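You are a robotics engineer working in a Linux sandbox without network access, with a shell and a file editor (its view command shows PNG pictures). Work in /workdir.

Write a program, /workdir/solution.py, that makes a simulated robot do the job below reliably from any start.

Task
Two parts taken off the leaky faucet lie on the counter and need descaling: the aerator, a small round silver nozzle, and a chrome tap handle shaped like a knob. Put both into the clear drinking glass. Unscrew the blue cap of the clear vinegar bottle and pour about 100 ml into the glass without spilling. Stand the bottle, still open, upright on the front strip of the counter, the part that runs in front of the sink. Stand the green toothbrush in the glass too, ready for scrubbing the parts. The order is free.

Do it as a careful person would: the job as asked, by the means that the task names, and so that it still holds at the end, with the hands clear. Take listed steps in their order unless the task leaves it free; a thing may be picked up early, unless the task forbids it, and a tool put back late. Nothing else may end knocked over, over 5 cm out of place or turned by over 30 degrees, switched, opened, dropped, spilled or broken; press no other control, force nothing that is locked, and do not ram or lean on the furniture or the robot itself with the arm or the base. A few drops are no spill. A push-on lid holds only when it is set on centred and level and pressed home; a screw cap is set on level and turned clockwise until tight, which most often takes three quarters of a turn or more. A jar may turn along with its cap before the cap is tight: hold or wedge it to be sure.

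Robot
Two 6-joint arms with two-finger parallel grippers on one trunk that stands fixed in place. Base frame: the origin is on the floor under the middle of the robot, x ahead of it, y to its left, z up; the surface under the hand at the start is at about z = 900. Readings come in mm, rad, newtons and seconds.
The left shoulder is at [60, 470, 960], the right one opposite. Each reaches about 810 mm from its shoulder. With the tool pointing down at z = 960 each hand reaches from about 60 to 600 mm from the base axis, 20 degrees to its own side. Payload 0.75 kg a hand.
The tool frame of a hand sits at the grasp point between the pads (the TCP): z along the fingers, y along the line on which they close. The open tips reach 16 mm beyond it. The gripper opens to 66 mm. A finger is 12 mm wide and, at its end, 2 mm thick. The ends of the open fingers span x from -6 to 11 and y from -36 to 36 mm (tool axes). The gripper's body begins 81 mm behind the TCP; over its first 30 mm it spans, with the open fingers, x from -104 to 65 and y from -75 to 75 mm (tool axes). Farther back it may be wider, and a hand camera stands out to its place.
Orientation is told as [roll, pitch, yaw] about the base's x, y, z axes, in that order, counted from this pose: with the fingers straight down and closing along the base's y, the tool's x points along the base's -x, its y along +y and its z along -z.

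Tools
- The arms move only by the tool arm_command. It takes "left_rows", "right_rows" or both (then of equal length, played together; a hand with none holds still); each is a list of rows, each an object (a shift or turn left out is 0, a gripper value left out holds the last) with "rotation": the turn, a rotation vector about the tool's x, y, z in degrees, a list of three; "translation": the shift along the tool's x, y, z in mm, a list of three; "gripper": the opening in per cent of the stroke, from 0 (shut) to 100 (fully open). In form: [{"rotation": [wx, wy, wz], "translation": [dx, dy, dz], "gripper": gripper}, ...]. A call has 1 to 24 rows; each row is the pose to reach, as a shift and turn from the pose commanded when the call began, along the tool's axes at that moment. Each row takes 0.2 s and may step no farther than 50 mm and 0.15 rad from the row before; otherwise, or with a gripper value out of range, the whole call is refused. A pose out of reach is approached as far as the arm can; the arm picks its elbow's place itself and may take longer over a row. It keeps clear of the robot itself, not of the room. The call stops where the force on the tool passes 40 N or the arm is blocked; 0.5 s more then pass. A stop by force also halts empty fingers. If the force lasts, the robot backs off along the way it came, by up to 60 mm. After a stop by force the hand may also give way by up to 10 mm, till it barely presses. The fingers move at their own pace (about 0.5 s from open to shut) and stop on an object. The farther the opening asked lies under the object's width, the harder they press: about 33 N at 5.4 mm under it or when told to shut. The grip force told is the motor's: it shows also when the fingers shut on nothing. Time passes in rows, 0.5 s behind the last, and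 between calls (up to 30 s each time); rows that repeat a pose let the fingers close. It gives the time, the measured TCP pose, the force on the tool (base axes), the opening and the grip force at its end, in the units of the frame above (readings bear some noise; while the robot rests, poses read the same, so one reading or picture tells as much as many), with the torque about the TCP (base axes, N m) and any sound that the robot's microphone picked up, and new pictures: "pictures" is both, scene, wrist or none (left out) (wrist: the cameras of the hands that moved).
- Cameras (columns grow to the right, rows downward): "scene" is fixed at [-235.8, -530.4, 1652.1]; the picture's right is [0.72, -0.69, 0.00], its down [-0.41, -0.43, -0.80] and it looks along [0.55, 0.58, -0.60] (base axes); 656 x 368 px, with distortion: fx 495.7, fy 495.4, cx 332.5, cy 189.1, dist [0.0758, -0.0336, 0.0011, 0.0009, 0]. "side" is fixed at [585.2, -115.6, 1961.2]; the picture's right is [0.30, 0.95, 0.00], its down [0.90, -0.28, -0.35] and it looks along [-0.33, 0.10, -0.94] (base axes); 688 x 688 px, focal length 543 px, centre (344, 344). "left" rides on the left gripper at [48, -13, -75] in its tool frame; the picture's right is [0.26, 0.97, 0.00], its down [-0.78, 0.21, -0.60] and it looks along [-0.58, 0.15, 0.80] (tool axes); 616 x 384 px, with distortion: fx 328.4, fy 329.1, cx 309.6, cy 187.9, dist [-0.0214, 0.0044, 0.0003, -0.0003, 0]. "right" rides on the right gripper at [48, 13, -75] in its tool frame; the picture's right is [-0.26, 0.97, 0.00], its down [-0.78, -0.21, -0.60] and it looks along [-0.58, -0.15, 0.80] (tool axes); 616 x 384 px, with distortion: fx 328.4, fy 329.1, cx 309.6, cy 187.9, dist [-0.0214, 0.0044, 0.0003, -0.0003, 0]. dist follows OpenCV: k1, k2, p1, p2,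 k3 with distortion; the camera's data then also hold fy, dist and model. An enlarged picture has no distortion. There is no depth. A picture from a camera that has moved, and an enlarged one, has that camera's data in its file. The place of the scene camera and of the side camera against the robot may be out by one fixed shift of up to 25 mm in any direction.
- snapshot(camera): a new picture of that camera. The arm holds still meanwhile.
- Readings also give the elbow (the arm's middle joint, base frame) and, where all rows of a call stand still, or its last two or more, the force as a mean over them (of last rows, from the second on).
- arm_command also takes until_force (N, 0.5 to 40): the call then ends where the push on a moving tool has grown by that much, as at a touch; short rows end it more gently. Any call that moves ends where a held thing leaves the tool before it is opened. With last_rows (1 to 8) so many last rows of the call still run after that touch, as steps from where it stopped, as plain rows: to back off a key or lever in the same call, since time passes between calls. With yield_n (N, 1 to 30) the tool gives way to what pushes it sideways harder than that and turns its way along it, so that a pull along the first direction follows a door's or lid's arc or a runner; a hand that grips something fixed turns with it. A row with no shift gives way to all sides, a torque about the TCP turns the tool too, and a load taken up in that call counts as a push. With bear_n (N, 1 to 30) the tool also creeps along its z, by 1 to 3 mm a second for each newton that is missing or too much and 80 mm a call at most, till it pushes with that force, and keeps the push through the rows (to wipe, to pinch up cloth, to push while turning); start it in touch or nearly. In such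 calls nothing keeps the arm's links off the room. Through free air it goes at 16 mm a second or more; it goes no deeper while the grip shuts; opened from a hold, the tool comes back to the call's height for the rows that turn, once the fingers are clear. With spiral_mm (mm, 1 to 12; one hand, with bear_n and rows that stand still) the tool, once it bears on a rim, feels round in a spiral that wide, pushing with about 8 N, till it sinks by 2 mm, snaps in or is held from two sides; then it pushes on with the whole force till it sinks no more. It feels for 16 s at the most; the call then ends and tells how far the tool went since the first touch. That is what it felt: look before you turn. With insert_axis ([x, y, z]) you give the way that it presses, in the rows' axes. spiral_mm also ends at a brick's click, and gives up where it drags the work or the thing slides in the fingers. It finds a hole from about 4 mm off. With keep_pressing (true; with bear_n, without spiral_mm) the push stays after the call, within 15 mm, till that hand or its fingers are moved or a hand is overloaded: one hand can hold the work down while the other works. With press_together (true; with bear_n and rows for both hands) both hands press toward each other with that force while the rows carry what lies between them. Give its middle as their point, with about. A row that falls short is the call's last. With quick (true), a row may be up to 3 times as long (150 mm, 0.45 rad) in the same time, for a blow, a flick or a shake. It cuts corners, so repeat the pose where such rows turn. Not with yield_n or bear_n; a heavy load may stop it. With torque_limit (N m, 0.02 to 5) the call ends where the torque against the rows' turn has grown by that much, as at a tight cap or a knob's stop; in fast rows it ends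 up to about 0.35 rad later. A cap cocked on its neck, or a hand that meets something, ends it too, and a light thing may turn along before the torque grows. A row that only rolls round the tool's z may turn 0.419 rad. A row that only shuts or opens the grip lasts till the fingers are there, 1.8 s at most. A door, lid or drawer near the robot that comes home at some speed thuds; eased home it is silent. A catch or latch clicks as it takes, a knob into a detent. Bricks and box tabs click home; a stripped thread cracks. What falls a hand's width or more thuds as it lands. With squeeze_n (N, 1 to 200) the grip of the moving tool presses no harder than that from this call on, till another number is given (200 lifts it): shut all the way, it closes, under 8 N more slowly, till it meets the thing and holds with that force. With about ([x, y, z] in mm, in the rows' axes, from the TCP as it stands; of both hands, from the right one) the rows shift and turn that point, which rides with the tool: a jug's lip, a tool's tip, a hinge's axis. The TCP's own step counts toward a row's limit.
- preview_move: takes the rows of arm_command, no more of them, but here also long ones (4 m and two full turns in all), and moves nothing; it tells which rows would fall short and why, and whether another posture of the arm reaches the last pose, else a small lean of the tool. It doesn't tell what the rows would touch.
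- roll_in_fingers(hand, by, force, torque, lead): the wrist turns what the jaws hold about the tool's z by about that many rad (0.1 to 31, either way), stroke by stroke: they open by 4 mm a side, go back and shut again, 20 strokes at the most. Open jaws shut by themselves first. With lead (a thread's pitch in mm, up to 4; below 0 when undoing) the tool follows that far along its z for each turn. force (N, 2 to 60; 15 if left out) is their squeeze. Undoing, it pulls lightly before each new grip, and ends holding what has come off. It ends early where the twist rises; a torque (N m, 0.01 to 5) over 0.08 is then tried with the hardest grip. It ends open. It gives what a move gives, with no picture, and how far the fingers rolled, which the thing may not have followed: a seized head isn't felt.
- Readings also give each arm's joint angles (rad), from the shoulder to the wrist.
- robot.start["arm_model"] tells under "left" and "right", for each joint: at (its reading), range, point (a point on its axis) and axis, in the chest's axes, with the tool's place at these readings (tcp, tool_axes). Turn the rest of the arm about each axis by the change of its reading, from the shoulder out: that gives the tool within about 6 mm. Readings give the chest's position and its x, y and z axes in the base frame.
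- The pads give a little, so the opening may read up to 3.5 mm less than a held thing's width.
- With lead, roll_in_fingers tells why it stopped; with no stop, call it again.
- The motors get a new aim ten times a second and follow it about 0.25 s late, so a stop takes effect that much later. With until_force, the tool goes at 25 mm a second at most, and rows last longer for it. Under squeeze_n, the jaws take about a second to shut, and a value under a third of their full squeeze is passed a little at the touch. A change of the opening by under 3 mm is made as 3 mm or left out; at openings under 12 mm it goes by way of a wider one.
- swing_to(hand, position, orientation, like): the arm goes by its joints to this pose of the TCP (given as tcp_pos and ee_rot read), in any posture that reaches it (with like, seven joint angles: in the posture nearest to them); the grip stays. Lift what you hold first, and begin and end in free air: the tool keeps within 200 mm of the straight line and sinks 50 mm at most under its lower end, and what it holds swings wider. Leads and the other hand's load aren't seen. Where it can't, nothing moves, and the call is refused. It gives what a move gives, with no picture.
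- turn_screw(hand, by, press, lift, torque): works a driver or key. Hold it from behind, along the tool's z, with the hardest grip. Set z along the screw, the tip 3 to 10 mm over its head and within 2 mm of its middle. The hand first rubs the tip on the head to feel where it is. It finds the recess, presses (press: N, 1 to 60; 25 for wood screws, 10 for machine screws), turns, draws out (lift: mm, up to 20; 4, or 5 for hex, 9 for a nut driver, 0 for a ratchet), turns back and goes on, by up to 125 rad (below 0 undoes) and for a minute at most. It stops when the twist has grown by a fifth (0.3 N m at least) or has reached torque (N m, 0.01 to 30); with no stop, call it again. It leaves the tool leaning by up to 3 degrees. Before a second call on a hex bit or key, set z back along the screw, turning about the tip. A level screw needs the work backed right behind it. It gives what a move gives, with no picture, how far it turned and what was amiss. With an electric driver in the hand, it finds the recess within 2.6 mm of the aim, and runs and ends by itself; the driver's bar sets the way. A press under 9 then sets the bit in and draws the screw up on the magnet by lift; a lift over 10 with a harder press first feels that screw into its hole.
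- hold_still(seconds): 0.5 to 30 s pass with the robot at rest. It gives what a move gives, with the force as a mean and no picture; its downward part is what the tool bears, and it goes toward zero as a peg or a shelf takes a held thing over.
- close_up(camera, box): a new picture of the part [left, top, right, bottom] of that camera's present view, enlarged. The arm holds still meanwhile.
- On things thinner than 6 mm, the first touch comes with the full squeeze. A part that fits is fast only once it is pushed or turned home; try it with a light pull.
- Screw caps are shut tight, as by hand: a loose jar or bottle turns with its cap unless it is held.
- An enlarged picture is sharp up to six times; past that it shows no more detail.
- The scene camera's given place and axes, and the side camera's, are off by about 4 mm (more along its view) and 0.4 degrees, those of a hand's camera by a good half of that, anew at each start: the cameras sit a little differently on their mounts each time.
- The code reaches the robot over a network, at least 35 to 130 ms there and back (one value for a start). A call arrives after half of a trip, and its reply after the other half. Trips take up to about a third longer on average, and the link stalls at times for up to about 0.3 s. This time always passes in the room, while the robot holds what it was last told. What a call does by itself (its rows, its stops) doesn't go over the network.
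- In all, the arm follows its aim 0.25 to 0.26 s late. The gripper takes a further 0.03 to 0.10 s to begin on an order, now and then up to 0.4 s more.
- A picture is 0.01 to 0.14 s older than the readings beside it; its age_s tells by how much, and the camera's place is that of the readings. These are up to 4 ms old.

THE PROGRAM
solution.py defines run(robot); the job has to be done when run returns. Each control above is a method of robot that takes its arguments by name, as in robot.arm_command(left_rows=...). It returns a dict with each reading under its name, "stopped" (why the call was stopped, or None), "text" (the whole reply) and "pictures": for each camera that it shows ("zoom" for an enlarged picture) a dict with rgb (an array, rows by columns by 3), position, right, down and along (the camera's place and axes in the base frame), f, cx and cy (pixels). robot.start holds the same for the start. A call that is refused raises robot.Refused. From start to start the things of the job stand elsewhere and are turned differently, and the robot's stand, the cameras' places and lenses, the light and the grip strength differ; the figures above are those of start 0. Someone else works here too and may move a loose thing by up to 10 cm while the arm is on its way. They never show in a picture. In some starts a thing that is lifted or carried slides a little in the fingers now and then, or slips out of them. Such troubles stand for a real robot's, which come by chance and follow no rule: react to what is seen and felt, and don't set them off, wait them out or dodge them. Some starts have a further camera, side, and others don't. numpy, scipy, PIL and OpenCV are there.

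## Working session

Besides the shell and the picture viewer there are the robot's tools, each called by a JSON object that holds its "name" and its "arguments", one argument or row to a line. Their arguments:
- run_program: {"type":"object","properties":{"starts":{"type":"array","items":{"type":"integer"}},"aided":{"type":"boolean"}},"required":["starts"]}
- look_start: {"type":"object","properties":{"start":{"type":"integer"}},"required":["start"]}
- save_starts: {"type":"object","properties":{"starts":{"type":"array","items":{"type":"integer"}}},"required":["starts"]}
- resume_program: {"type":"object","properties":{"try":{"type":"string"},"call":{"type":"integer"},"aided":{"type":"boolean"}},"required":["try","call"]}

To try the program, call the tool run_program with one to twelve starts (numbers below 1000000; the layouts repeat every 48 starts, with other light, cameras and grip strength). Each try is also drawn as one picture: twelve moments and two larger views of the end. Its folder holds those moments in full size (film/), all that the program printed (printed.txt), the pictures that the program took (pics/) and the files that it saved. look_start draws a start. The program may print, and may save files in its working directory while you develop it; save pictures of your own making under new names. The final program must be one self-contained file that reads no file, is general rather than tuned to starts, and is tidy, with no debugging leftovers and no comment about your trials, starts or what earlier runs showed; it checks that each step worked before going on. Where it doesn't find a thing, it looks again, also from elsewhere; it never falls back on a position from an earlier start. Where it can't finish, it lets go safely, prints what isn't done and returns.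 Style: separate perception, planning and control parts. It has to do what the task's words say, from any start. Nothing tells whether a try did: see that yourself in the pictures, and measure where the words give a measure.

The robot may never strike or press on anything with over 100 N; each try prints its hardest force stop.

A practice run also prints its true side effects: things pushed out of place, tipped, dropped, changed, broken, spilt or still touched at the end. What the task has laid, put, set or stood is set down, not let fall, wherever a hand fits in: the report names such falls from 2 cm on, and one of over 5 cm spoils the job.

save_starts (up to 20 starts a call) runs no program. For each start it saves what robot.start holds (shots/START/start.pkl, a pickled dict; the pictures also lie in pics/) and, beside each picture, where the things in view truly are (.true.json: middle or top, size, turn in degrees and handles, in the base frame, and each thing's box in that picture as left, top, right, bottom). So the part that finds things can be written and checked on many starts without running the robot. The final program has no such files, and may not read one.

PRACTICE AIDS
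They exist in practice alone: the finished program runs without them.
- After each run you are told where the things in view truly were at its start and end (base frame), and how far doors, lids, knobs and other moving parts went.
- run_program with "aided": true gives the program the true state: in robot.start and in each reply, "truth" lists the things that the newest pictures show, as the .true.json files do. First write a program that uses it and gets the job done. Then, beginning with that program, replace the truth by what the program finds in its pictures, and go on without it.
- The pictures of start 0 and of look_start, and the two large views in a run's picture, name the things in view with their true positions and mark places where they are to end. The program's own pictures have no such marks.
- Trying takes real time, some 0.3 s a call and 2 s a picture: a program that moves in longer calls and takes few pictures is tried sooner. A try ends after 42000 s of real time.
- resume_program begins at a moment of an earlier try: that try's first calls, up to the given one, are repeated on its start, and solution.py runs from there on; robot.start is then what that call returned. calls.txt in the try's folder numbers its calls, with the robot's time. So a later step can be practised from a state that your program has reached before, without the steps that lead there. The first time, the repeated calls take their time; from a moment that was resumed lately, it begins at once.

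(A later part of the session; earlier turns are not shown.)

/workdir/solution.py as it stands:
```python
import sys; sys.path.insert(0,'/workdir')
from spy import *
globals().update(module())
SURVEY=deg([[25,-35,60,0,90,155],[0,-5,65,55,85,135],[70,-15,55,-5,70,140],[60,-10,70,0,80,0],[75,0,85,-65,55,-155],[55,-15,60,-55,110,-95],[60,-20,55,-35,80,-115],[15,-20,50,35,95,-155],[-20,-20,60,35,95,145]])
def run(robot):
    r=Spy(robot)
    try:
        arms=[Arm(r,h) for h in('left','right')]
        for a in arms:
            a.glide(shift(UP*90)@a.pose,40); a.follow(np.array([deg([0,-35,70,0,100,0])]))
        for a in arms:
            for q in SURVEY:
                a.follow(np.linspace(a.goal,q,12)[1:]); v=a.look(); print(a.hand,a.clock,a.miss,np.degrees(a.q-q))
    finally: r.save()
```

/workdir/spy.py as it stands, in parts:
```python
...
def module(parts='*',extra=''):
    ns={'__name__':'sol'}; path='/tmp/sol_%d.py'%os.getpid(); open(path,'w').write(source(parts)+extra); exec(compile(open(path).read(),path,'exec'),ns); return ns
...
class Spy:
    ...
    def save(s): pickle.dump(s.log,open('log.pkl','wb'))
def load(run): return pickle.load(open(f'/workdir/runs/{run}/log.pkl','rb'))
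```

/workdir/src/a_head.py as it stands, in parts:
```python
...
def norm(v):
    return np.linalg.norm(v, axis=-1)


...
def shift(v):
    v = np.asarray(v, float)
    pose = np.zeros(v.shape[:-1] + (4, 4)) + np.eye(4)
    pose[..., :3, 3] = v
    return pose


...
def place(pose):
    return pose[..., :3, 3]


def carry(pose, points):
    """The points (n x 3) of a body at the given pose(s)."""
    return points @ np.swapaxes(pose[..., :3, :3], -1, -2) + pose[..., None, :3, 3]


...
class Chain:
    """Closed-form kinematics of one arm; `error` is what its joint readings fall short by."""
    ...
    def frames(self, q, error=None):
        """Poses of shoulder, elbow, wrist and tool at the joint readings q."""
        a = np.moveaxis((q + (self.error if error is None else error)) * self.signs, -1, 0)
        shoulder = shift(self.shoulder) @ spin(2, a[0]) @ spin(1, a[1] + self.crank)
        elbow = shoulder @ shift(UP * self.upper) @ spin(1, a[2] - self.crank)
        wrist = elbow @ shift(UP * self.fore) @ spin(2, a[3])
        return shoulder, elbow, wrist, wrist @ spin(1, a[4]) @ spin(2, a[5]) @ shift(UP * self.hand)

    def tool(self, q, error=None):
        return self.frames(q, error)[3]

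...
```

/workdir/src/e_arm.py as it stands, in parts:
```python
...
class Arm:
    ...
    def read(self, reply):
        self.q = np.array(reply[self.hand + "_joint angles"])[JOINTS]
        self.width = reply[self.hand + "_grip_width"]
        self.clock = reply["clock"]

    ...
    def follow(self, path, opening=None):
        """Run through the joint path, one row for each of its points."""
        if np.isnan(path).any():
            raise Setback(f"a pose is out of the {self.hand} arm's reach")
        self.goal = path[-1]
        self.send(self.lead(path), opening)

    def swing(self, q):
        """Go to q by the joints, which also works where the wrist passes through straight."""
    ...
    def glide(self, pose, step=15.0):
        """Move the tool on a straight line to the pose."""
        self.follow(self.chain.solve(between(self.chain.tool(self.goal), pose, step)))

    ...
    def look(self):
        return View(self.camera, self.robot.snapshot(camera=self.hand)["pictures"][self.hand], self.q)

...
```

{"name": "run_program", "arguments": {
  "starts": [0,4,7,11,14,19,23,27,32,35,41,46]
}}

```text
start 0: the program crashed; ended at 0 s after 0 calls; force stops 0; side effects: none; picture: runs/020_start0/film.png
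truly, at the start (base frame, mm): aerator middle [295.0, -256.0, 905.0], turned 157.0 degrees; glass middle [434.0, -65.0, 955.0], turned -43.0 degrees; cold tap handle middle [427.0, -187.0, 924.0], turned 129.0 degrees; vinegar bottle middle [413.0, 64.0, 1009.0], turned -51.0 degrees; counter front strip top [385.0, -100.0, 900.0], turned -90.0 degrees; toothbrush middle [345.0, 217.0, 908.0], turned 114.0 degrees; scrubbing brush middle [560.0, 388.0, 942.0], turned -87.0 degrees; vinegar bottle cap middle [413.0, 64.0, 1113.0], turned -51.0 degrees
truly, at the end (base frame, mm): aerator middle [295.0, -256.0, 905.0], turned 157.0 degrees; glass middle [434.0, -65.0, 955.0], turned -43.0 degrees; cold tap handle middle [427.0, -187.0, 924.0], turned 129.0 degrees; vinegar bottle middle [413.0, 64.0, 1009.0], turned -51.0 degrees; counter front strip top [385.0, -100.0, 900.0], turned -90.0 degrees; toothbrush middle [345.0, 217.0, 908.0], turned 114.0 degrees; scrubbing brush middle [560.0, 388.0, 942.0], turned -87.0 degrees; vinegar bottle cap middle [413.0, 64.0, 1113.0], turned -51.0 degrees
Traceback (most recent call last):
  File "solution.py", line 10, in run
    a.glide(shift(UP*90)@a.pose,40); a.follow(np.array([deg([0,-35,70,0,100,0])]))
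    ~~~~~~~^^^^^^^^^^^^^^^^^^^^^^^^
  File "/tmp/sol_3994.py", line 368, in glide
    self.follow(self.chain.solve(between(self.chain.tool(self.goal), pose, step)))
    ~~~~~~~~~~~^^^^^^^^^^^^^^^^^^^^^^^^^^^^^^^^^^^^^^^^^^^^^^^^^^^^^^^^^^^^^^^^^^^
  File "/tmp/sol_3994.py", line 352, in follow
    raise Setback(f"a pose is out of the {self.hand} arm's reach")
sol.Setback: a pose is out of the left arm's reach

start 4: the program crashed; ended at 0 s after 0 calls; force stops 0; side effects: none; picture: runs/020_start4/film.png
truly, at the start (base frame, mm): aerator middle [540.0, -170.0, 905.0], turned -83.0 degrees; glass middle [490.0, -79.0, 955.0], turned 21.0 degrees; cold tap handle middle [373.0, -28.0, 924.0], turned -120.0 degrees; vinegar bottle middle [472.0, 35.0, 1009.0], turned -66.0 degrees; counter front strip top [435.0, 50.0, 900.0], turned -90.0 degrees; toothbrush middle [369.0, 248.0, 908.0], turned 76.0 degrees; scrubbing brush middle [567.0, 503.0, 942.0], turned -87.0 degrees
truly, at the end (base frame, mm): aerator middle [540.0, -170.0, 905.0], turned -83.0 degrees; glass middle [490.0, -79.0, 955.0], turned 21.0 degrees; cold tap handle middle [373.0, -28.0, 924.0], turned -120.0 degrees; vinegar bottle middle [472.0, 35.0, 1009.0], turned -66.0 degrees; counter front strip top [435.0, 50.0, 900.0], turned -90.0 degrees; toothbrush middle [369.0, 248.0, 908.0], turned 76.0 degrees; scrubbing brush middle [567.0, 503.0, 942.0], turned -87.0 degrees
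Traceback (most recent call last):
  File "solution.py", line 10, in run
    a.glide(shift(UP*90)@a.pose,40); a.follow(np.array([deg([0,-35,70,0,100,0])]))
    ~~~~~~~^^^^^^^^^^^^^^^^^^^^^^^^
  File "/tmp/sol_4074.py", line 368, in glide
    self.follow(self.chain.solve(between(self.chain.tool(self.goal), pose, step)))
    ~~~~~~~~~~~^^^^^^^^^^^^^^^^^^^^^^^^^^^^^^^^^^^^^^^^^^^^^^^^^^^^^^^^^^^^^^^^^^^
  File "/tmp/sol_4074.py", line 352, in follow
    raise Setback(f"a pose is out of the {self.hand} arm's reach")
sol.Setback: a pose is out of the left arm's reach

start 7: the program crashed; ended at 0 s after 0 calls; force stops 0; side effects: none; picture: runs/020_start7/film.png
truly, at the start (base frame, mm): aerator middle [372.0, -139.0, 905.0], turned 73.0 degrees; glass middle [412.0, -2.0, 955.0], turned -125.0 degrees; cold tap handle middle [317.0, -253.0, 924.0], turned -71.0 degrees; vinegar bottle middle [462.0, 111.0, 1009.0], turned -157.0 degrees; counter front strip top [385.0, 0.0, 900.0], turned -90.0 degrees; toothbrush middle [339.0, 194.0, 908.0], turned -12.0 degrees; scrubbing brush middle [503.0, 453.0, 942.0], turned -87.0 degrees; vinegar bottle cap middle [462.0, 111.0, 1113.0], turned -157.0 degrees
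truly, at the end (base frame, mm): aerator middle [372.0, -139.0, 905.0], turned 73.0 degrees; glass middle [412.0, -2.0, 955.0], turned -125.0 degrees; cold tap handle middle [317.0, -253.0, 924.0], turned -71.0 degrees; vinegar bottle middle [462.0, 111.0, 1009.0], turned -157.0 degrees; counter front strip top [385.0, 0.0, 900.0], turned -90.0 degrees; toothbrush middle [339.0, 194.0, 908.0], turned -12.0 degrees; scrubbing brush middle [503.0, 453.0, 942.0], turned -87.0 degrees; vinegar bottle cap middle [462.0, 111.0, 1113.0], turned -157.0 degrees
Traceback (most recent call last):
  File "solution.py", line 10, in run
    a.glide(shift(UP*90)@a.pose,40); a.follow(np.array([deg([0,-35,70,0,100,0])]))
    ~~~~~~~^^^^^^^^^^^^^^^^^^^^^^^^
  File "/tmp/sol_4143.py", line 368, in glide
    self.follow(self.chain.solve(between(self.chain.tool(self.goal), pose, step)))
    ~~~~~~~~~~~^^^^^^^^^^^^^^^^^^^^^^^^^^^^^^^^^^^^^^^^^^^^^^^^^^^^^^^^^^^^^^^^^^^
  File "/tmp/sol_4143.py", line 352, in follow
    raise Setback(f"a pose is out of the {self.hand} arm's reach")
sol.Setback: a pose is out of the left arm's reach

start 11: the program crashed; ended at 0 s after 0 calls; force stops 0; side effects: none; picture: runs/020_start11/film.png
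truly, at the start (base frame, mm): aerator middle [347.0, -326.0, 905.0], turned -115.0 degrees; glass middle [334.0, -75.0, 955.0], turned 105.0 degrees; cold tap handle middle [489.0, -199.0, 924.0], turned 138.0 degrees; vinegar bottle middle [483.0, -33.0, 1009.0], turned 59.0 degrees; counter front strip top [435.0, -50.0, 900.0], turned -90.0 degrees; toothbrush middle [385.0, 341.0, 908.0], turned -124.0 degrees; scrubbing brush middle [560.0, 403.0, 942.0], turned -87.0 degrees
truly, at the end (base frame, mm): aerator middle [347.0, -326.0, 905.0], turned -115.0 degrees; glass middle [334.0, -75.0, 955.0], turned 105.0 degrees; cold tap handle middle [489.0, -199.0, 924.0], turned 138.0 degrees; vinegar bottle middle [483.0, -33.0, 1009.0], turned 59.0 degrees; counter front strip top [435.0, -50.0, 900.0], turned -90.0 degrees; toothbrush middle [385.0, 341.0, 908.0], turned -124.0 degrees; scrubbing brush middle [560.0, 403.0, 942.0], turned -87.0 degrees
Traceback (most recent call last):
  File "solution.py", line 10, in run
    a.glide(shift(UP*90)@a.pose,40); a.follow(np.array([deg([0,-35,70,0,100,0])]))
    ~~~~~~~^^^^^^^^^^^^^^^^^^^^^^^^
  File "/tmp/sol_3974.py", line 368, in glide
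    self.follow(self.chain.solve(between(self.chain.tool(self.goal), pose, step)))
    ~~~~~~~~~~~^^^^^^^^^^^^^^^^^^^^^^^^^^^^^^^^^^^^^^^^^^^^^^^^^^^^^^^^^^^^^^^^^^^
  File "/tmp/sol_3974.py", line 352, in follow
    raise Setback(f"a pose is out of the {self.hand} arm's reach")
sol.Setback: a pose is out of the left arm's reach

start 14: the program crashed; ended at 0 s after 0 calls; force stops 0; side effects: none; picture: runs/020_start14/film.png
truly, at the start (base frame, mm): aerator middle [470.0, -407.0, 905.0], turned 69.0 degrees; glass middle [538.0, -138.0, 955.0], turned 63.0 degrees; cold tap handle middle [338.0, -350.0, 924.0], turned 128.0 degrees; vinegar bottle middle [478.0, -38.0, 1009.0], turned 4.0 degrees; counter front strip top [435.0, -50.0, 900.0], turned -90.0 degrees; toothbrush middle [441.0, 169.0, 908.0], turned 163.0 degrees; scrubbing brush middle [610.0, 347.0, 942.0], turned -87.0 degrees
truly, at the end (base frame, mm): aerator middle [470.0, -407.0, 905.0], turned 69.0 degrees; glass middle [538.0, -138.0, 955.0], turned 63.0 degrees; cold tap handle middle [338.0, -350.0, 924.0], turned 128.0 degrees; vinegar bottle middle [478.0, -38.0, 1009.0], turned 4.0 degrees; counter front strip top [435.0, -50.0, 900.0], turned -90.0 degrees; toothbrush middle [441.0, 169.0, 908.0], turned 163.0 degrees; scrubbing brush middle [610.0, 347.0, 942.0], turned -87.0 degrees
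Traceback (most recent call last):
  File "solution.py", line 10, in run
    a.glide(shift(UP*90)@a.pose,40); a.follow(np.array([deg([0,-35,70,0,100,0])]))
    ~~~~~~~^^^^^^^^^^^^^^^^^^^^^^^^
  File "/tmp/sol_3998.py", line 368, in glide
    self.follow(self.chain.solve(between(self.chain.tool(self.goal), pose, step)))
    ~~~~~~~~~~~^^^^^^^^^^^^^^^^^^^^^^^^^^^^^^^^^^^^^^^^^^^^^^^^^^^^^^^^^^^^^^^^^^^
  File "/tmp/sol_3998.py", line 352, in follow
    raise Setback(f"a pose is out of the {self.hand} arm's reach")
sol.Setback: a pose is out of the left arm's reach

start 19: the program crashed; ended at 0 s after 0 calls; force stops 0; side effects: none; picture: runs/020_start19/film.png
truly, at the start (base frame, mm): aerator middle [550.0, -110.0, 905.0], turned -14.0 degrees; glass middle [520.0, -190.0, 955.0], turned 174.0 degrees; cold tap handle middle [536.0, -289.0, 924.0], turned -103.0 degrees; vinegar bottle middle [525.0, 180.0, 1009.0], turned 85.0 degrees; counter front strip top [535.0, 50.0, 900.0], turned -90.0 degrees; toothbrush middle [580.0, 322.0, 908.0], turned 65.0 degrees; vinegar bottle cap middle [525.0, 180.0, 1113.0], turned 85.0 degrees
truly, at the end (base frame, mm): aerator middle [550.0, -110.0, 905.0], turned -14.0 degrees; glass middle [520.0, -190.0, 955.0], turned 174.0 degrees; cold tap handle middle [536.0, -289.0, 924.0], turned -103.0 degrees; vinegar bottle middle [525.0, 180.0, 1009.0], turned 85.0 degrees; counter front strip top [535.0, 50.0, 900.0], turned -90.0 degrees; toothbrush middle [580.0, 322.0, 908.0], turned 65.0 degrees; vinegar bottle cap middle [525.0, 180.0, 1113.0], turned 85.0 degrees
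Traceback (most recent call last):
  File "solution.py", line 10, in run
    a.glide(shift(UP*90)@a.pose,40); a.follow(np.array([deg([0,-35,70,0,100,0])]))
    ~~~~~~~^^^^^^^^^^^^^^^^^^^^^^^^
  File "/tmp/sol_4159.py", line 368, in glide
    self.follow(self.chain.solve(between(self.chain.tool(self.goal), pose, step)))
    ~~~~~~~~~~~^^^^^^^^^^^^^^^^^^^^^^^^^^^^^^^^^^^^^^^^^^^^^^^^^^^^^^^^^^^^^^^^^^^
  File "/tmp/sol_4159.py", line 352, in follow
    raise Setback(f"a pose is out of the {self.hand} arm's reach")
sol.Setback: a pose is out of the left arm's reach

start 23: the program crashed; ended at 0 s after 0 calls; force stops 0; side effects: none; picture: runs/020_start23/film.png
truly, at the start (base frame, mm): aerator middle [323.0, -53.0, 905.0], turned -21.0 degrees; glass middle [451.0, -105.0, 955.0], turned 124.0 degrees; cold tap handle middle [378.0, -195.0, 924.0], turned -111.0 degrees; vinegar bottle middle [377.0, 209.0, 1009.0], turned 83.0 degrees; counter front strip top [385.0, 50.0, 900.0], turned -90.0 degrees; toothbrush middle [426.0, 496.0, 908.0], turned -125.0 degrees; vinegar bottle cap middle [377.0, 209.0, 1113.0], turned 83.0 degrees
truly, at the end (base frame, mm): aerator middle [323.0, -53.0, 905.0], turned -21.0 degrees; glass middle [451.0, -105.0, 955.0], turned 124.0 degrees; cold tap handle middle [378.0, -195.0, 924.0], turned -111.0 degrees; vinegar bottle middle [377.0, 209.0, 1009.0], turned 83.0 degrees; counter front strip top [385.0, 50.0, 900.0], turned -90.0 degrees; toothbrush middle [426.0, 496.0, 908.0], turned -125.0 degrees; vinegar bottle cap middle [377.0, 209.0, 1113.0], turned 83.0 degrees
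Traceback (most recent call last):
  File "solution.py", line 10, in run
    a.glide(shift(UP*90)@a.pose,40); a.follow(np.array([deg([0,-35,70,0,100,0])]))
    ~~~~~~~^^^^^^^^^^^^^^^^^^^^^^^^
  File "/tmp/sol_4078.py", line 368, in glide
    self.follow(self.chain.solve(between(self.chain.tool(self.goal), pose, step)))
    ~~~~~~~~~~~^^^^^^^^^^^^^^^^^^^^^^^^^^^^^^^^^^^^^^^^^^^^^^^^^^^^^^^^^^^^^^^^^^^
  File "/tmp/sol_4078.py", line 352, in follow
    raise Setback(f"a pose is out of the {self.hand} arm's reach")
sol.Setback: a pose is out of the left arm's reach

start 27: the program crashed; ended at 0 s after 0 calls; force stops 0; side effects: none; picture: runs/020_start27/film.png
truly, at the start (base frame, mm): aerator middle [474.0, -213.0, 905.0], turned 12.0 degrees; glass middle [583.0, -280.0, 955.0], turned 74.0 degrees; cold tap handle middle [382.0, -242.0, 924.0], turned -121.0 degrees; vinegar bottle middle [507.0, -42.0, 1009.0], turned 170.0 degrees; counter front strip top [485.0, -100.0, 900.0], turned -90.0 degrees; toothbrush middle [480.0, 218.0, 908.0], turned -138.0 degrees; vinegar bottle cap middle [507.0, -42.0, 1113.0], turned 170.0 degrees; scrubbing brush middle [626.0, 353.0, 942.0], turned -87.0 degrees
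truly, at the end (base frame, mm): aerator middle [474.0, -213.0, 905.0], turned 12.0 degrees; glass middle [583.0, -280.0, 955.0], turned 74.0 degrees; cold tap handle middle [382.0, -242.0, 924.0], turned -121.0 degrees; vinegar bottle middle [507.0, -42.0, 1009.0], turned 170.0 degrees; counter front strip top [485.0, -100.0, 900.0], turned -90.0 degrees; toothbrush middle [480.0, 218.0, 908.0], turned -138.0 degrees; vinegar bottle cap middle [507.0, -42.0, 1113.0], turned 170.0 degrees; scrubbing brush middle [626.0, 353.0, 942.0], turned -87.0 degrees
Traceback (most recent call last):
  File "solution.py", line 10, in run
    a.glide(shift(UP*90)@a.pose,40); a.follow(np.array([deg([0,-35,70,0,100,0])]))
    ~~~~~~~^^^^^^^^^^^^^^^^^^^^^^^^
  File "/tmp/sol_4135.py", line 368, in glide
    self.follow(self.chain.solve(between(self.chain.tool(self.goal), pose, step)))
    ~~~~~~~~~~~^^^^^^^^^^^^^^^^^^^^^^^^^^^^^^^^^^^^^^^^^^^^^^^^^^^^^^^^^^^^^^^^^^^
  File "/tmp/sol_4135.py", line 352, in follow
    raise Setback(f"a pose is out of the {self.hand} arm's reach")
sol.Setback: a pose is out of the left arm's reach

start 32: the program crashed; ended at 0 s after 0 calls; force stops 0; side effects: none; picture: runs/020_start32/film.png
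truly, at the start (base frame, mm): aerator middle [566.0, -203.0, 905.0], turned 177.0 degrees; glass middle [480.0, -78.0, 955.0], turned 122.0 degrees; cold tap handle middle [475.0, 94.0, 924.0], turned 78.0 degrees; vinegar bottle middle [510.0, 184.0, 1009.0], turned 21.0 degrees; counter front strip top [435.0, 0.0, 900.0], turned -90.0 degrees; toothbrush middle [433.0, 361.0, 908.0], turned 49.0 degrees; vinegar bottle cap middle [510.0, 184.0, 1113.0], turned 21.0 degrees; scrubbing brush middle [610.0, 549.0, 942.0], turned -87.0 degrees
truly, at the end (base frame, mm): aerator middle [566.0, -203.0, 905.0], turned 177.0 degrees; glass middle [480.0, -78.0, 955.0], turned 122.0 degrees; cold tap handle middle [475.0, 94.0, 924.0], turned 78.0 degrees; vinegar bottle middle [510.0, 184.0, 1009.0], turned 21.0 degrees; counter front strip top [435.0, 0.0, 900.0], turned -90.0 degrees; toothbrush middle [433.0, 361.0, 908.0], turned 49.0 degrees; vinegar bottle cap middle [510.0, 184.0, 1113.0], turned 21.0 degrees; scrubbing brush middle [610.0, 549.0, 942.0], turned -87.0 degrees
Traceback (most recent call last):
  File "solution.py", line 10, in run
    a.glide(shift(UP*90)@a.pose,40); a.follow(np.array([deg([0,-35,70,0,100,0])]))
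    ~~~~~~~^^^^^^^^^^^^^^^^^^^^^^^^
  File "/tmp/sol_4054.py", line 368, in glide
    self.follow(self.chain.solve(between(self.chain.tool(self.goal), pose, step)))
    ~~~~~~~~~~~^^^^^^^^^^^^^^^^^^^^^^^^^^^^^^^^^^^^^^^^^^^^^^^^^^^^^^^^^^^^^^^^^^^
  File "/tmp/sol_4054.py", line 352, in follow
    raise Setback(f"a pose is out of the {self.hand} arm's reach")
sol.Setback: a pose is out of the left arm's reach

start 35: the program crashed; ended at 0 s after 0 calls; force stops 0; side effects: none; picture: runs/020_start35/film.png
truly, at the start (base frame, mm): aerator middle [390.0, -220.0, 905.0], turned -25.0 degrees; glass middle [492.0, 97.0, 955.0], turned -92.0 degrees; cold tap handle middle [297.0, -88.0, 924.0], turned 178.0 degrees; vinegar bottle middle [397.0, 111.0, 1009.0], turned 26.0 degrees; counter front strip top [385.0, 0.0, 900.0], turned -90.0 degrees; toothbrush middle [368.0, 464.0, 908.0], turned -152.0 degrees; scrubbing brush middle [560.0, 520.0, 942.0], turned -87.0 degrees; vinegar bottle cap middle [397.0, 111.0, 1113.0], turned 26.0 degrees
truly, at the end (base frame, mm): aerator middle [390.0, -220.0, 905.0], turned -25.0 degrees; glass middle [492.0, 97.0, 955.0], turned -92.0 degrees; cold tap handle middle [297.0, -88.0, 924.0], turned 178.0 degrees; vinegar bottle middle [397.0, 111.0, 1009.0], turned 26.0 degrees; counter front strip top [385.0, 0.0, 900.0], turned -90.0 degrees; toothbrush middle [368.0, 464.0, 908.0], turned -152.0 degrees; scrubbing brush middle [560.0, 520.0, 942.0], turned -87.0 degrees; vinegar bottle cap middle [397.0, 111.0, 1113.0], turned 26.0 degrees
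Traceback (most recent call last):
  File "solution.py", line 10, in run
    a.glide(shift(UP*90)@a.pose,40); a.follow(np.array([deg([0,-35,70,0,100,0])]))
    ~~~~~~~^^^^^^^^^^^^^^^^^^^^^^^^
  File "/tmp/sol_4062.py", line 368, in glide
    self.follow(self.chain.solve(between(self.chain.tool(self.goal), pose, step)))
    ~~~~~~~~~~~^^^^^^^^^^^^^^^^^^^^^^^^^^^^^^^^^^^^^^^^^^^^^^^^^^^^^^^^^^^^^^^^^^^
  File "/tmp/sol_4062.py", line 352, in follow
    raise Setback(f"a pose is out of the {self.hand} arm's reach")
sol.Setback: a pose is out of the left arm's reach

start 41: the program crashed; ended at 0 s after 0 calls; force stops 0; side effects: none; picture: runs/020_start41/film.png
truly, at the start (base frame, mm): aerator middle [492.0, -342.0, 905.0], turned 53.0 degrees; glass middle [644.0, -176.0, 955.0], turned -90.0 degrees; cold tap handle middle [513.0, -285.0, 924.0], turned -12.0 degrees; vinegar bottle middle [612.0, 23.0, 1009.0], turned -33.0 degrees; counter front strip top [585.0, -100.0, 900.0], turned -90.0 degrees; toothbrush middle [521.0, 306.0, 908.0], turned -167.0 degrees
truly, at the end (base frame, mm): aerator middle [492.0, -342.0, 905.0], turned 53.0 degrees; glass middle [644.0, -176.0, 955.0], turned -90.0 degrees; cold tap handle middle [513.0, -285.0, 924.0], turned -12.0 degrees; vinegar bottle middle [612.0, 23.0, 1009.0], turned -33.0 degrees; counter front strip top [585.0, -100.0, 900.0], turned -90.0 degrees; toothbrush middle [521.0, 306.0, 908.0], turned -167.0 degrees
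Traceback (most recent call last):
  File "solution.py", line 10, in run
    a.glide(shift(UP*90)@a.pose,40); a.follow(np.array([deg([0,-35,70,0,100,0])]))
    ~~~~~~~^^^^^^^^^^^^^^^^^^^^^^^^
  File "/tmp/sol_3984.py", line 368, in glide
    self.follow(self.chain.solve(between(self.chain.tool(self.goal), pose, step)))
    ~~~~~~~~~~~^^^^^^^^^^^^^^^^^^^^^^^^^^^^^^^^^^^^^^^^^^^^^^^^^^^^^^^^^^^^^^^^^^^
  File "/tmp/sol_3984.py", line 352, in follow
    raise Setback(f"a pose is out of the {self.hand} arm's reach")
sol.Setback: a pose is out of the left arm's reach

start 46: the program crashed; ended at 0 s after 0 calls; force stops 0; side effects: none; picture: runs/020_start46/film.png
truly, at the start (base frame, mm): aerator middle [351.0, -316.0, 905.0], turned 59.0 degrees; glass middle [417.0, -12.0, 955.0], turned -170.0 degrees; cold tap handle middle [368.0, -155.0, 924.0], turned -169.0 degrees; vinegar bottle middle [430.0, 89.0, 1009.0], turned -28.0 degrees; toothbrush middle [467.0, 156.0, 908.0], turned 178.0 degrees; scrubbing brush middle [578.0, 403.0, 942.0], turned -87.0 degrees; vinegar bottle cap middle [430.0, 89.0, 1113.0], turned -28.0 degrees
truly, at the end (base frame, mm): aerator middle [351.0, -316.0, 905.0], turned 59.0 degrees; glass middle [417.0, -12.0, 955.0], turned -170.0 degrees; cold tap handle middle [368.0, -155.0, 924.0], turned -169.0 degrees; vinegar bottle middle [430.0, 89.0, 1009.0], turned -28.0 degrees; toothbrush middle [467.0, 156.0, 908.0], turned 178.0 degrees; scrubbing brush middle [578.0, 403.0, 942.0], turned -87.0 degrees; vinegar bottle cap middle [430.0, 89.0, 1113.0], turned -28.0 degrees
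Traceback (most recent call last):
  File "solution.py", line 10, in run
    a.glide(shift(UP*90)@a.pose,40); a.follow(np.array([deg([0,-35,70,0,100,0])]))
    ~~~~~~~^^^^^^^^^^^^^^^^^^^^^^^^
  File "/tmp/sol_4153.py", line 368, in glide
    self.follow(self.chain.solve(between(self.chain.tool(self.goal), pose, step)))
    ~~~~~~~~~~~^^^^^^^^^^^^^^^^^^^^^^^^^^^^^^^^^^^^^^^^^^^^^^^^^^^^^^^^^^^^^^^^^^^
  File "/tmp/sol_4153.py", line 352, in follow
    raise Setback(f"a pose is out of the {self.hand} arm's reach")
sol.Setback: a pose is out of the left arm's reach
```

```bash
cd /workdir && python3 - <<'EOF'
s=open('solution.py').read()
s=s.replace("a.glide(shift(UP*90)@a.pose,40); a.follow(np.array([deg([0,-35,70,0,100,0])]))","a.follow(np.linspace(a.goal,deg([0,-35,70,0,100,0]),8)[1:])")
s=s.replace("; print(a.hand,a.clock,a.miss,np.degrees(a.q-q))","; print(a.hand,a.clock,a.miss,np.degrees(a.q-q),file=open('log.txt','a'))")
open('solution.py','w').write(s)
EOF
```

```text
(no output)
```

{"name": "run_program", "arguments": {
  "starts": [0]
}}

```text
start 0: the program ran to its end; ended at 97 s after 42 calls; force stops 0; side effects: none; picture: runs/021_start0/film.png
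truly, at the start (base frame, mm): aerator middle [295.0, -256.0, 905.0], turned 157.0 degrees; glass middle [434.0, -65.0, 955.0], turned -43.0 degrees; cold tap handle middle [427.0, -187.0, 924.0], turned 129.0 degrees; vinegar bottle middle [413.0, 64.0, 1009.0], turned -51.0 degrees; counter front strip top [385.0, -100.0, 900.0], turned -90.0 degrees; toothbrush middle [345.0, 217.0, 908.0], turned 114.0 degrees; scrubbing brush middle [560.0, 388.0, 942.0], turned -87.0 degrees; vinegar bottle cap middle [413.0, 64.0, 1113.0], turned -51.0 degrees
truly, at the end (base frame, mm): aerator middle [295.0, -256.0, 905.0], turned 157.0 degrees; glass middle [434.0, -65.0, 955.0], turned -43.0 degrees; cold tap handle middle [427.0, -187.0, 924.0], turned 129.0 degrees; vinegar bottle middle [413.0, 64.0, 1009.0], turned -51.0 degrees; counter front strip top [385.0, -100.0, 900.0], turned -90.0 degrees; toothbrush middle [345.0, 217.0, 908.0], turned 114.0 degrees
```

```bash
cd /workdir && cat runs/021_start0/log.txt; ls runs/021_start0 runs/021_start0/pics | head -30; cat mont.py
```

```text
left 9.8 [-3.4  1.   2.6] [ 5.6 -0.4 -0.1 -4.9 -0.1  1.8]
left 12.8 [-3.9  0.5  6.8] [ 0.  -0.5 -0.8 -0.3  0.1  0.3]
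left 15.8 [-4.3  3.5  2.4] [ 1.5 -0.8  0.6 -2.  -0.2  0.8]
left 21.1 [-2.   0.   3.7] [ 0.8 -0.2 -0.3 -1.1 -0.   0.5]
left 29.2 [-1.5 -0.1  3.9] [ 0.4 -0.1  0.  -1.3  0.2  0.7]
left 34.5 [-4.   0.2  3.1] [ 1.4 -0.5  0.2 -1.2  0.2  0.4]
left 37.5 [-5.9  0.   3.6] [ 2.6 -0.2 -0.3 -2.6  0.7  0.4]
left 40.6 [ 1.9 -1.7 -1.4] [ 1.1  0.3 -0.1 -1.2 -0.2  0.1]
left 50.8 [-8.3 -2.6  5.6] [-0.8 -1.1 -0.   1.1  0.3 -0.4]
right 56.1 [-2.8 -1.1  2.2] [-0.8 -0.4 -0.   0.8 -0.3 -0.8]
right 59.2 [-1.4 -1.3  5. ] [-0.1 -0.4 -0.4 -0.2 -0.3 -0.2]
right 62.2 [-2.4 -1.5  4.2] [ 0.8  0.1 -0.9 -1.   0.4  0.4]
right 67.5 [-1.5  0.4  2.9] [ 0.6 -0.1 -0.3 -0.8 -0.   0.4]
right 75.6 [-1.7  1.2  4.2] [ 0.4  0.2 -0.7 -0.4  0.5 -0.3]
right 80.8 [-2.2  0.2  3.2] [ 0.8 -0.  -0.5 -0.8  0.3 -0.2]
right 83.8 [-5.5  1.2  2.7] [ 2.7 -0.1 -0.2 -2.6  0.7  0.5]
right 86.8 [-2.4  0.1  1.3] [ 0.8 -0.3 -0.1 -0.9 -0.2 -0.1]
right 97.1 [-2.3 -0.5  2. ] [-1.  -0.1 -0.2  1.2  0.4 -0.4]
runs/021_start0:
calls.txt
film
film.png
log.pkl
log.txt
pics
printed.txt
solution.py

runs/021_start0/pics:
000_left.json
000_left.png
000_right.json
000_right.png
000_scene.json
000_scene.png
000_side.json
000_side.png
005_left.json
005_left.png
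007_left.json
007_left.png
010_left.json
010_left.png
013_left.json
013_left.png
017_left.json
017_left.png
020_left.json
import pickle,sys,cv2,numpy as np
cam=sys.argv[1]; ss=[int(x) for x in sys.argv[3:]]
ims=[]
for s in ss:
    d=pickle.load(open(f'shots/{s}/start.pkl','rb'))
    if cam not in d['pictures']: continue
    im=d['pictures'][cam]['rgb'][...,::-1].copy()
    cv2.putText(im,str(s),(5,25),0,0.9,(0,0,255),2); ims.append(im)
while len(ims)%3: ims.append(ims[0]*0)
cv2.imwrite(sys.argv[2],np.vstack([np.hstack(ims[i:i+3]) for i in range(0,len(ims),3)]))
```

```bash
cd /workdir && cat > sheet.py <<'EOF'
import cv2,numpy as np
def sheet(ims,cols,path='/workdir/v/a.png',H=None,rgb=True):
    ims=[np.clip(i,0,255).astype(np.uint8) for i in ims]; ims=[np.dstack([i]*3) if i.ndim==2 else i for i in ims]
    if H: ims=[cv2.resize(i,(int(i.shape[1]*H/i.shape[0]),H),interpolation=cv2.INTER_AREA if i.shape[0]>H else cv2.INTER_CUBIC) for i in ims]
    h=max(i.shape[0] for i in ims); w=max(i.shape[1] for i in ims); out=np.zeros((h*((len(ims)-1)//cols+1),w*cols,3),np.uint8)
    for k,i in enumerate(ims): out[k//cols*h:k//cols*h+i.shape[0],k%cols*w:k%cols*w+i.shape[1]]=i
    cv2.imwrite(path,out[...,::-1] if rgb else out)
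def text(im,t,y=12,col=(255,0,0),s=.4):
    im=np.ascontiguousarray(np.clip(im,0,255).astype(np.uint8)); im=np.dstack([im]*3) if im.ndim==2 else im.copy(); cv2.putText(im,str(t),(2,y),0,s,col); return im
EOF
python3 -c "
from spy import *; from sheet import *
L=load('021_start0'); sheet([text(p['rgb'],c) for e in L[1:] for c,p in (e['reply'].get('pictures') or {}).items()],4,H=250)"
```

```text
(no output)
```

View /workdir/v/a.png

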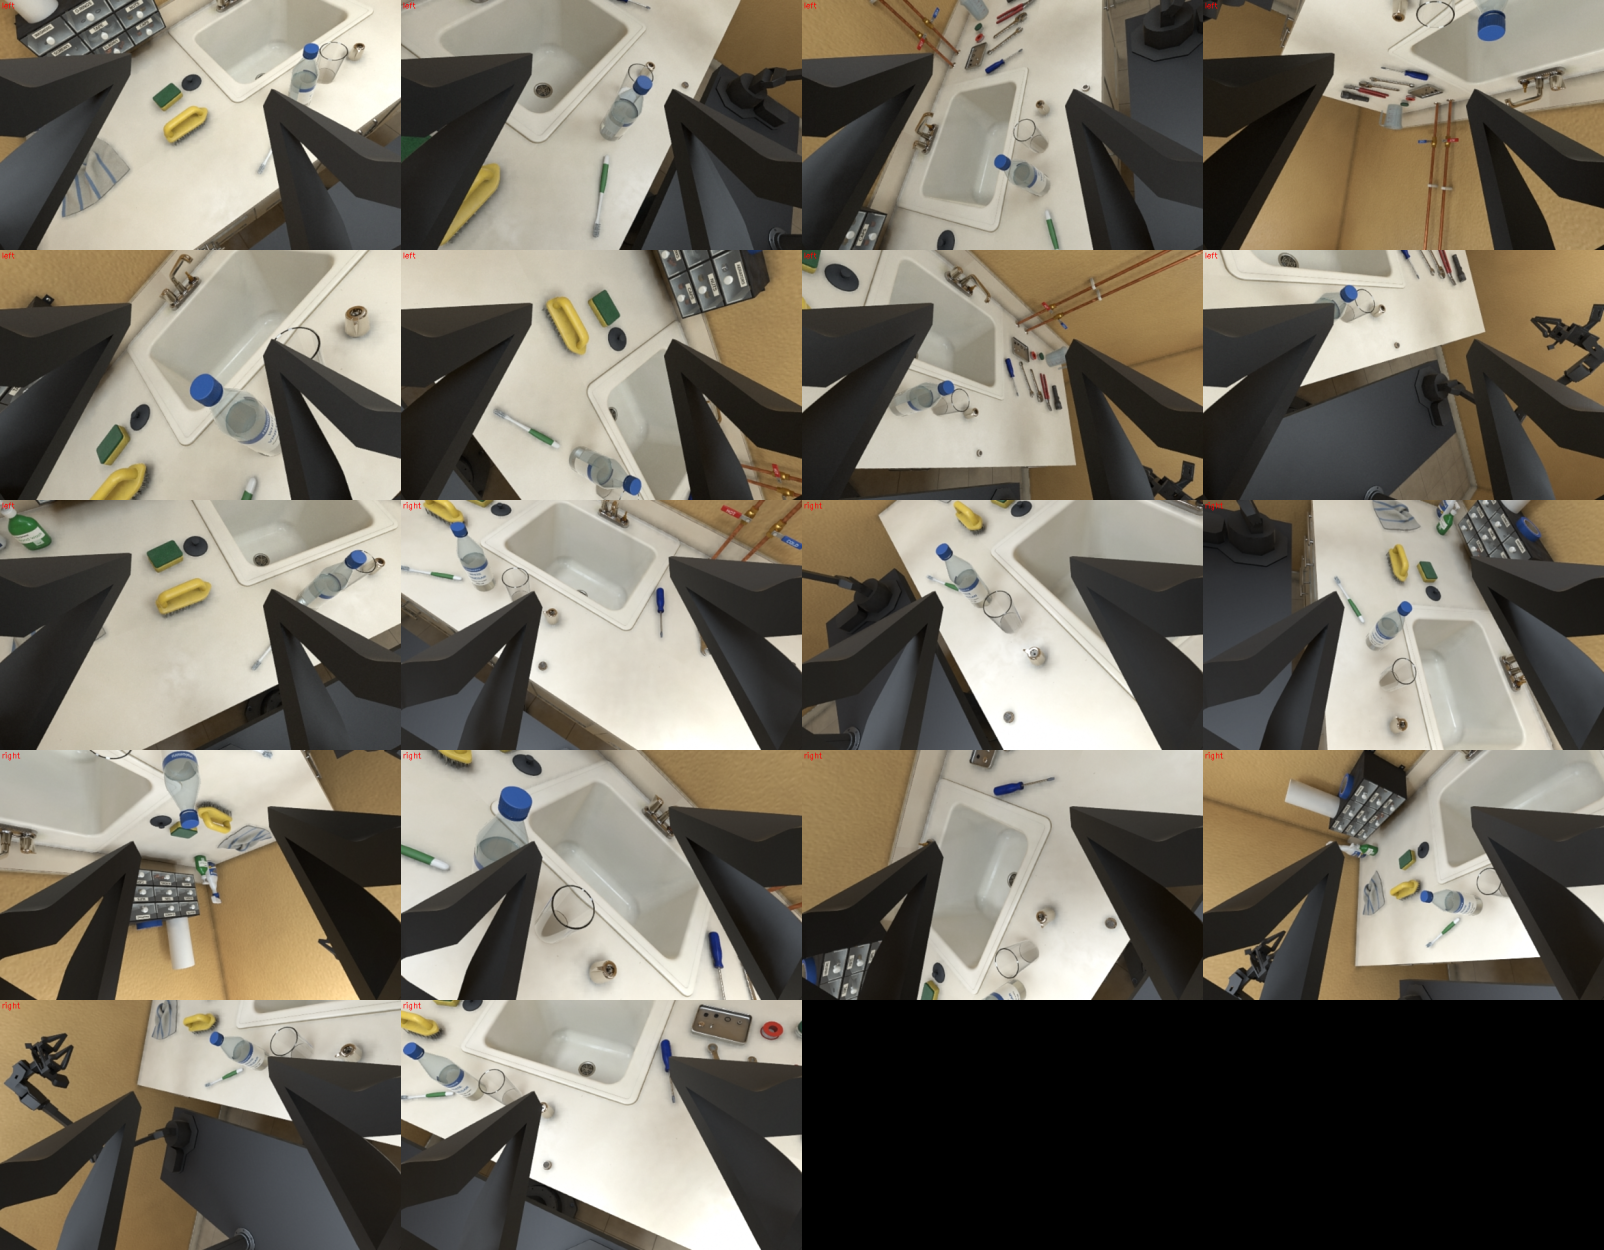

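```bash
cd /workdir && cat > solution.py <<'EOF'
import sys; sys.path.insert(0,'/workdir')
from spy import *
globals().update(module())
SURVEY=deg([[15,-20,50,35,95,-155],[60,-20,55,-35,80,-115],[55,-15,60,-55,110,-95],[75,0,85,-65,55,-155],[55,0,70,0,110,0],[70,-15,55,-5,70,140],[25,-25,55,0,90,155],[0,-5,65,55,85,135],[-20,-20,60,35,95,145]])
def run(robot):
    r=Spy(robot)
    try:
        arms=[Arm(r,h) for h in('left','right')]
        for a in arms: a.swing(deg([0,-20,60,0,100,0]))
        for a in arms:
            for q in SURVEY:
                a.swing(q); v=a.look(); print(a.hand,a.clock,a.miss,np.degrees(a.q-q),file=open('log.txt','a'))
    finally: r.save()
EOF
python3 -c "
from spy import *
exec(open('solution.py').read())
st=pickle.load(open('shots/0/start.pkl','rb'))
c=Chain(st['arm_model']['right'],np.array(st['chest position']))
S=np.vstack([deg([0,-20,90,0,109,0]),deg([0,-20,60,0,100,0]),SURVEY])
for a,b in zip(S,S[1:]):
    p=carry(c.tool(np.linspace(a,b,20)),np.array([(0,36,16),(0,-36,16),(-104,0,-90),(65,0,-70),(0,75,-81),(0,-75,-81)])); print(p.min((0,1)),p.max((0,1)),place(c.tool(b)),norm((place(c.frames(b)[2])-c.shoulder)[:2]))
"
```

```text
[ 232.7 -545.  1149.1] [ 402.9 -395.  1474.8] [ 334.8 -470.  1339.1] 146.23116829285078
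[ 133.9 -545.  1326.8] [ 362.4 -262.5 1512.6] [ 258.4 -298.7 1425.5] 103.3849056954705
[ 133.9 -408.4 1384.5] [ 313.4 -253.5 1519.9] [ 296.5 -286.2 1444. ] 125.46297899466623
[ 167.5 -404.4 1325.9] [ 349.1 -253.5 1519.9] [ 312.2 -378.1 1352.9] 192.05131773608753
[ 204.  -404.4 1184.6] [ 386.1  -20.  1438.8] [ 327.3  -46.  1227.2] 358.4652057682982
[ 192.7 -243.8 1127.6] [ 369.7  -20.  1302.5] [ 256.  -190.3 1162.8] 341.5106335413523
[ 109.6 -267.5 1146.8] [ 331.   -96.4 1503.1] [ 198.6 -137.3 1427.1] 172.75107089964874
[ 109.6 -456.9 1380.4] [ 324.2 -120.3 1503.3] [ 286.9 -364.2 1417. ] 77.22003806291623
[ 180.2 -456.9 1272.5] [ 462.8 -271.8 1503. ] [ 425.3 -307.  1323.9] 293.0344259181536
[ 228.5 -544.1 1272.5] [ 462.8 -277.5 1467.3] [ 343.4 -451.6 1374. ] 146.2311682928508
```

```bash
cd /workdir && sed -i 's/\[55,0,70,0,110,0\]/[55,-5,60,0,115,0]/' solution.py && python3 -c "
from spy import *
exec(open('solution.py').read())
st=pickle.load(open('shots/0/start.pkl','rb'))
c=Chain(st['arm_model']['right'],np.array(st['chest position']))
S=SURVEY[3:6]
for a,b in zip(S,S[1:]):
    p=carry(c.tool(np.linspace(a,b,20)),np.array([(0,36,16),(0,-36,16),(-104,0,-90),(65,0,-70),(0,75,-81),(0,-75,-81)])); print(p.min((0,1)),p.max((0,1)),place(c.tool(b)),norm((place(c.frames(b)[2])-c.shoulder)[:2]))
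"
```

```text
[ 170.5 -275.5 1172.6] [ 368.9  -20.  1346.1] [ 240.  -213.1 1239.4] 278.9691420033081
[ 109.6 -277.1 1223.6] [ 309.2 -115.4 1503.1] [ 198.6 -137.3 1427.1] 172.75107089964874
```

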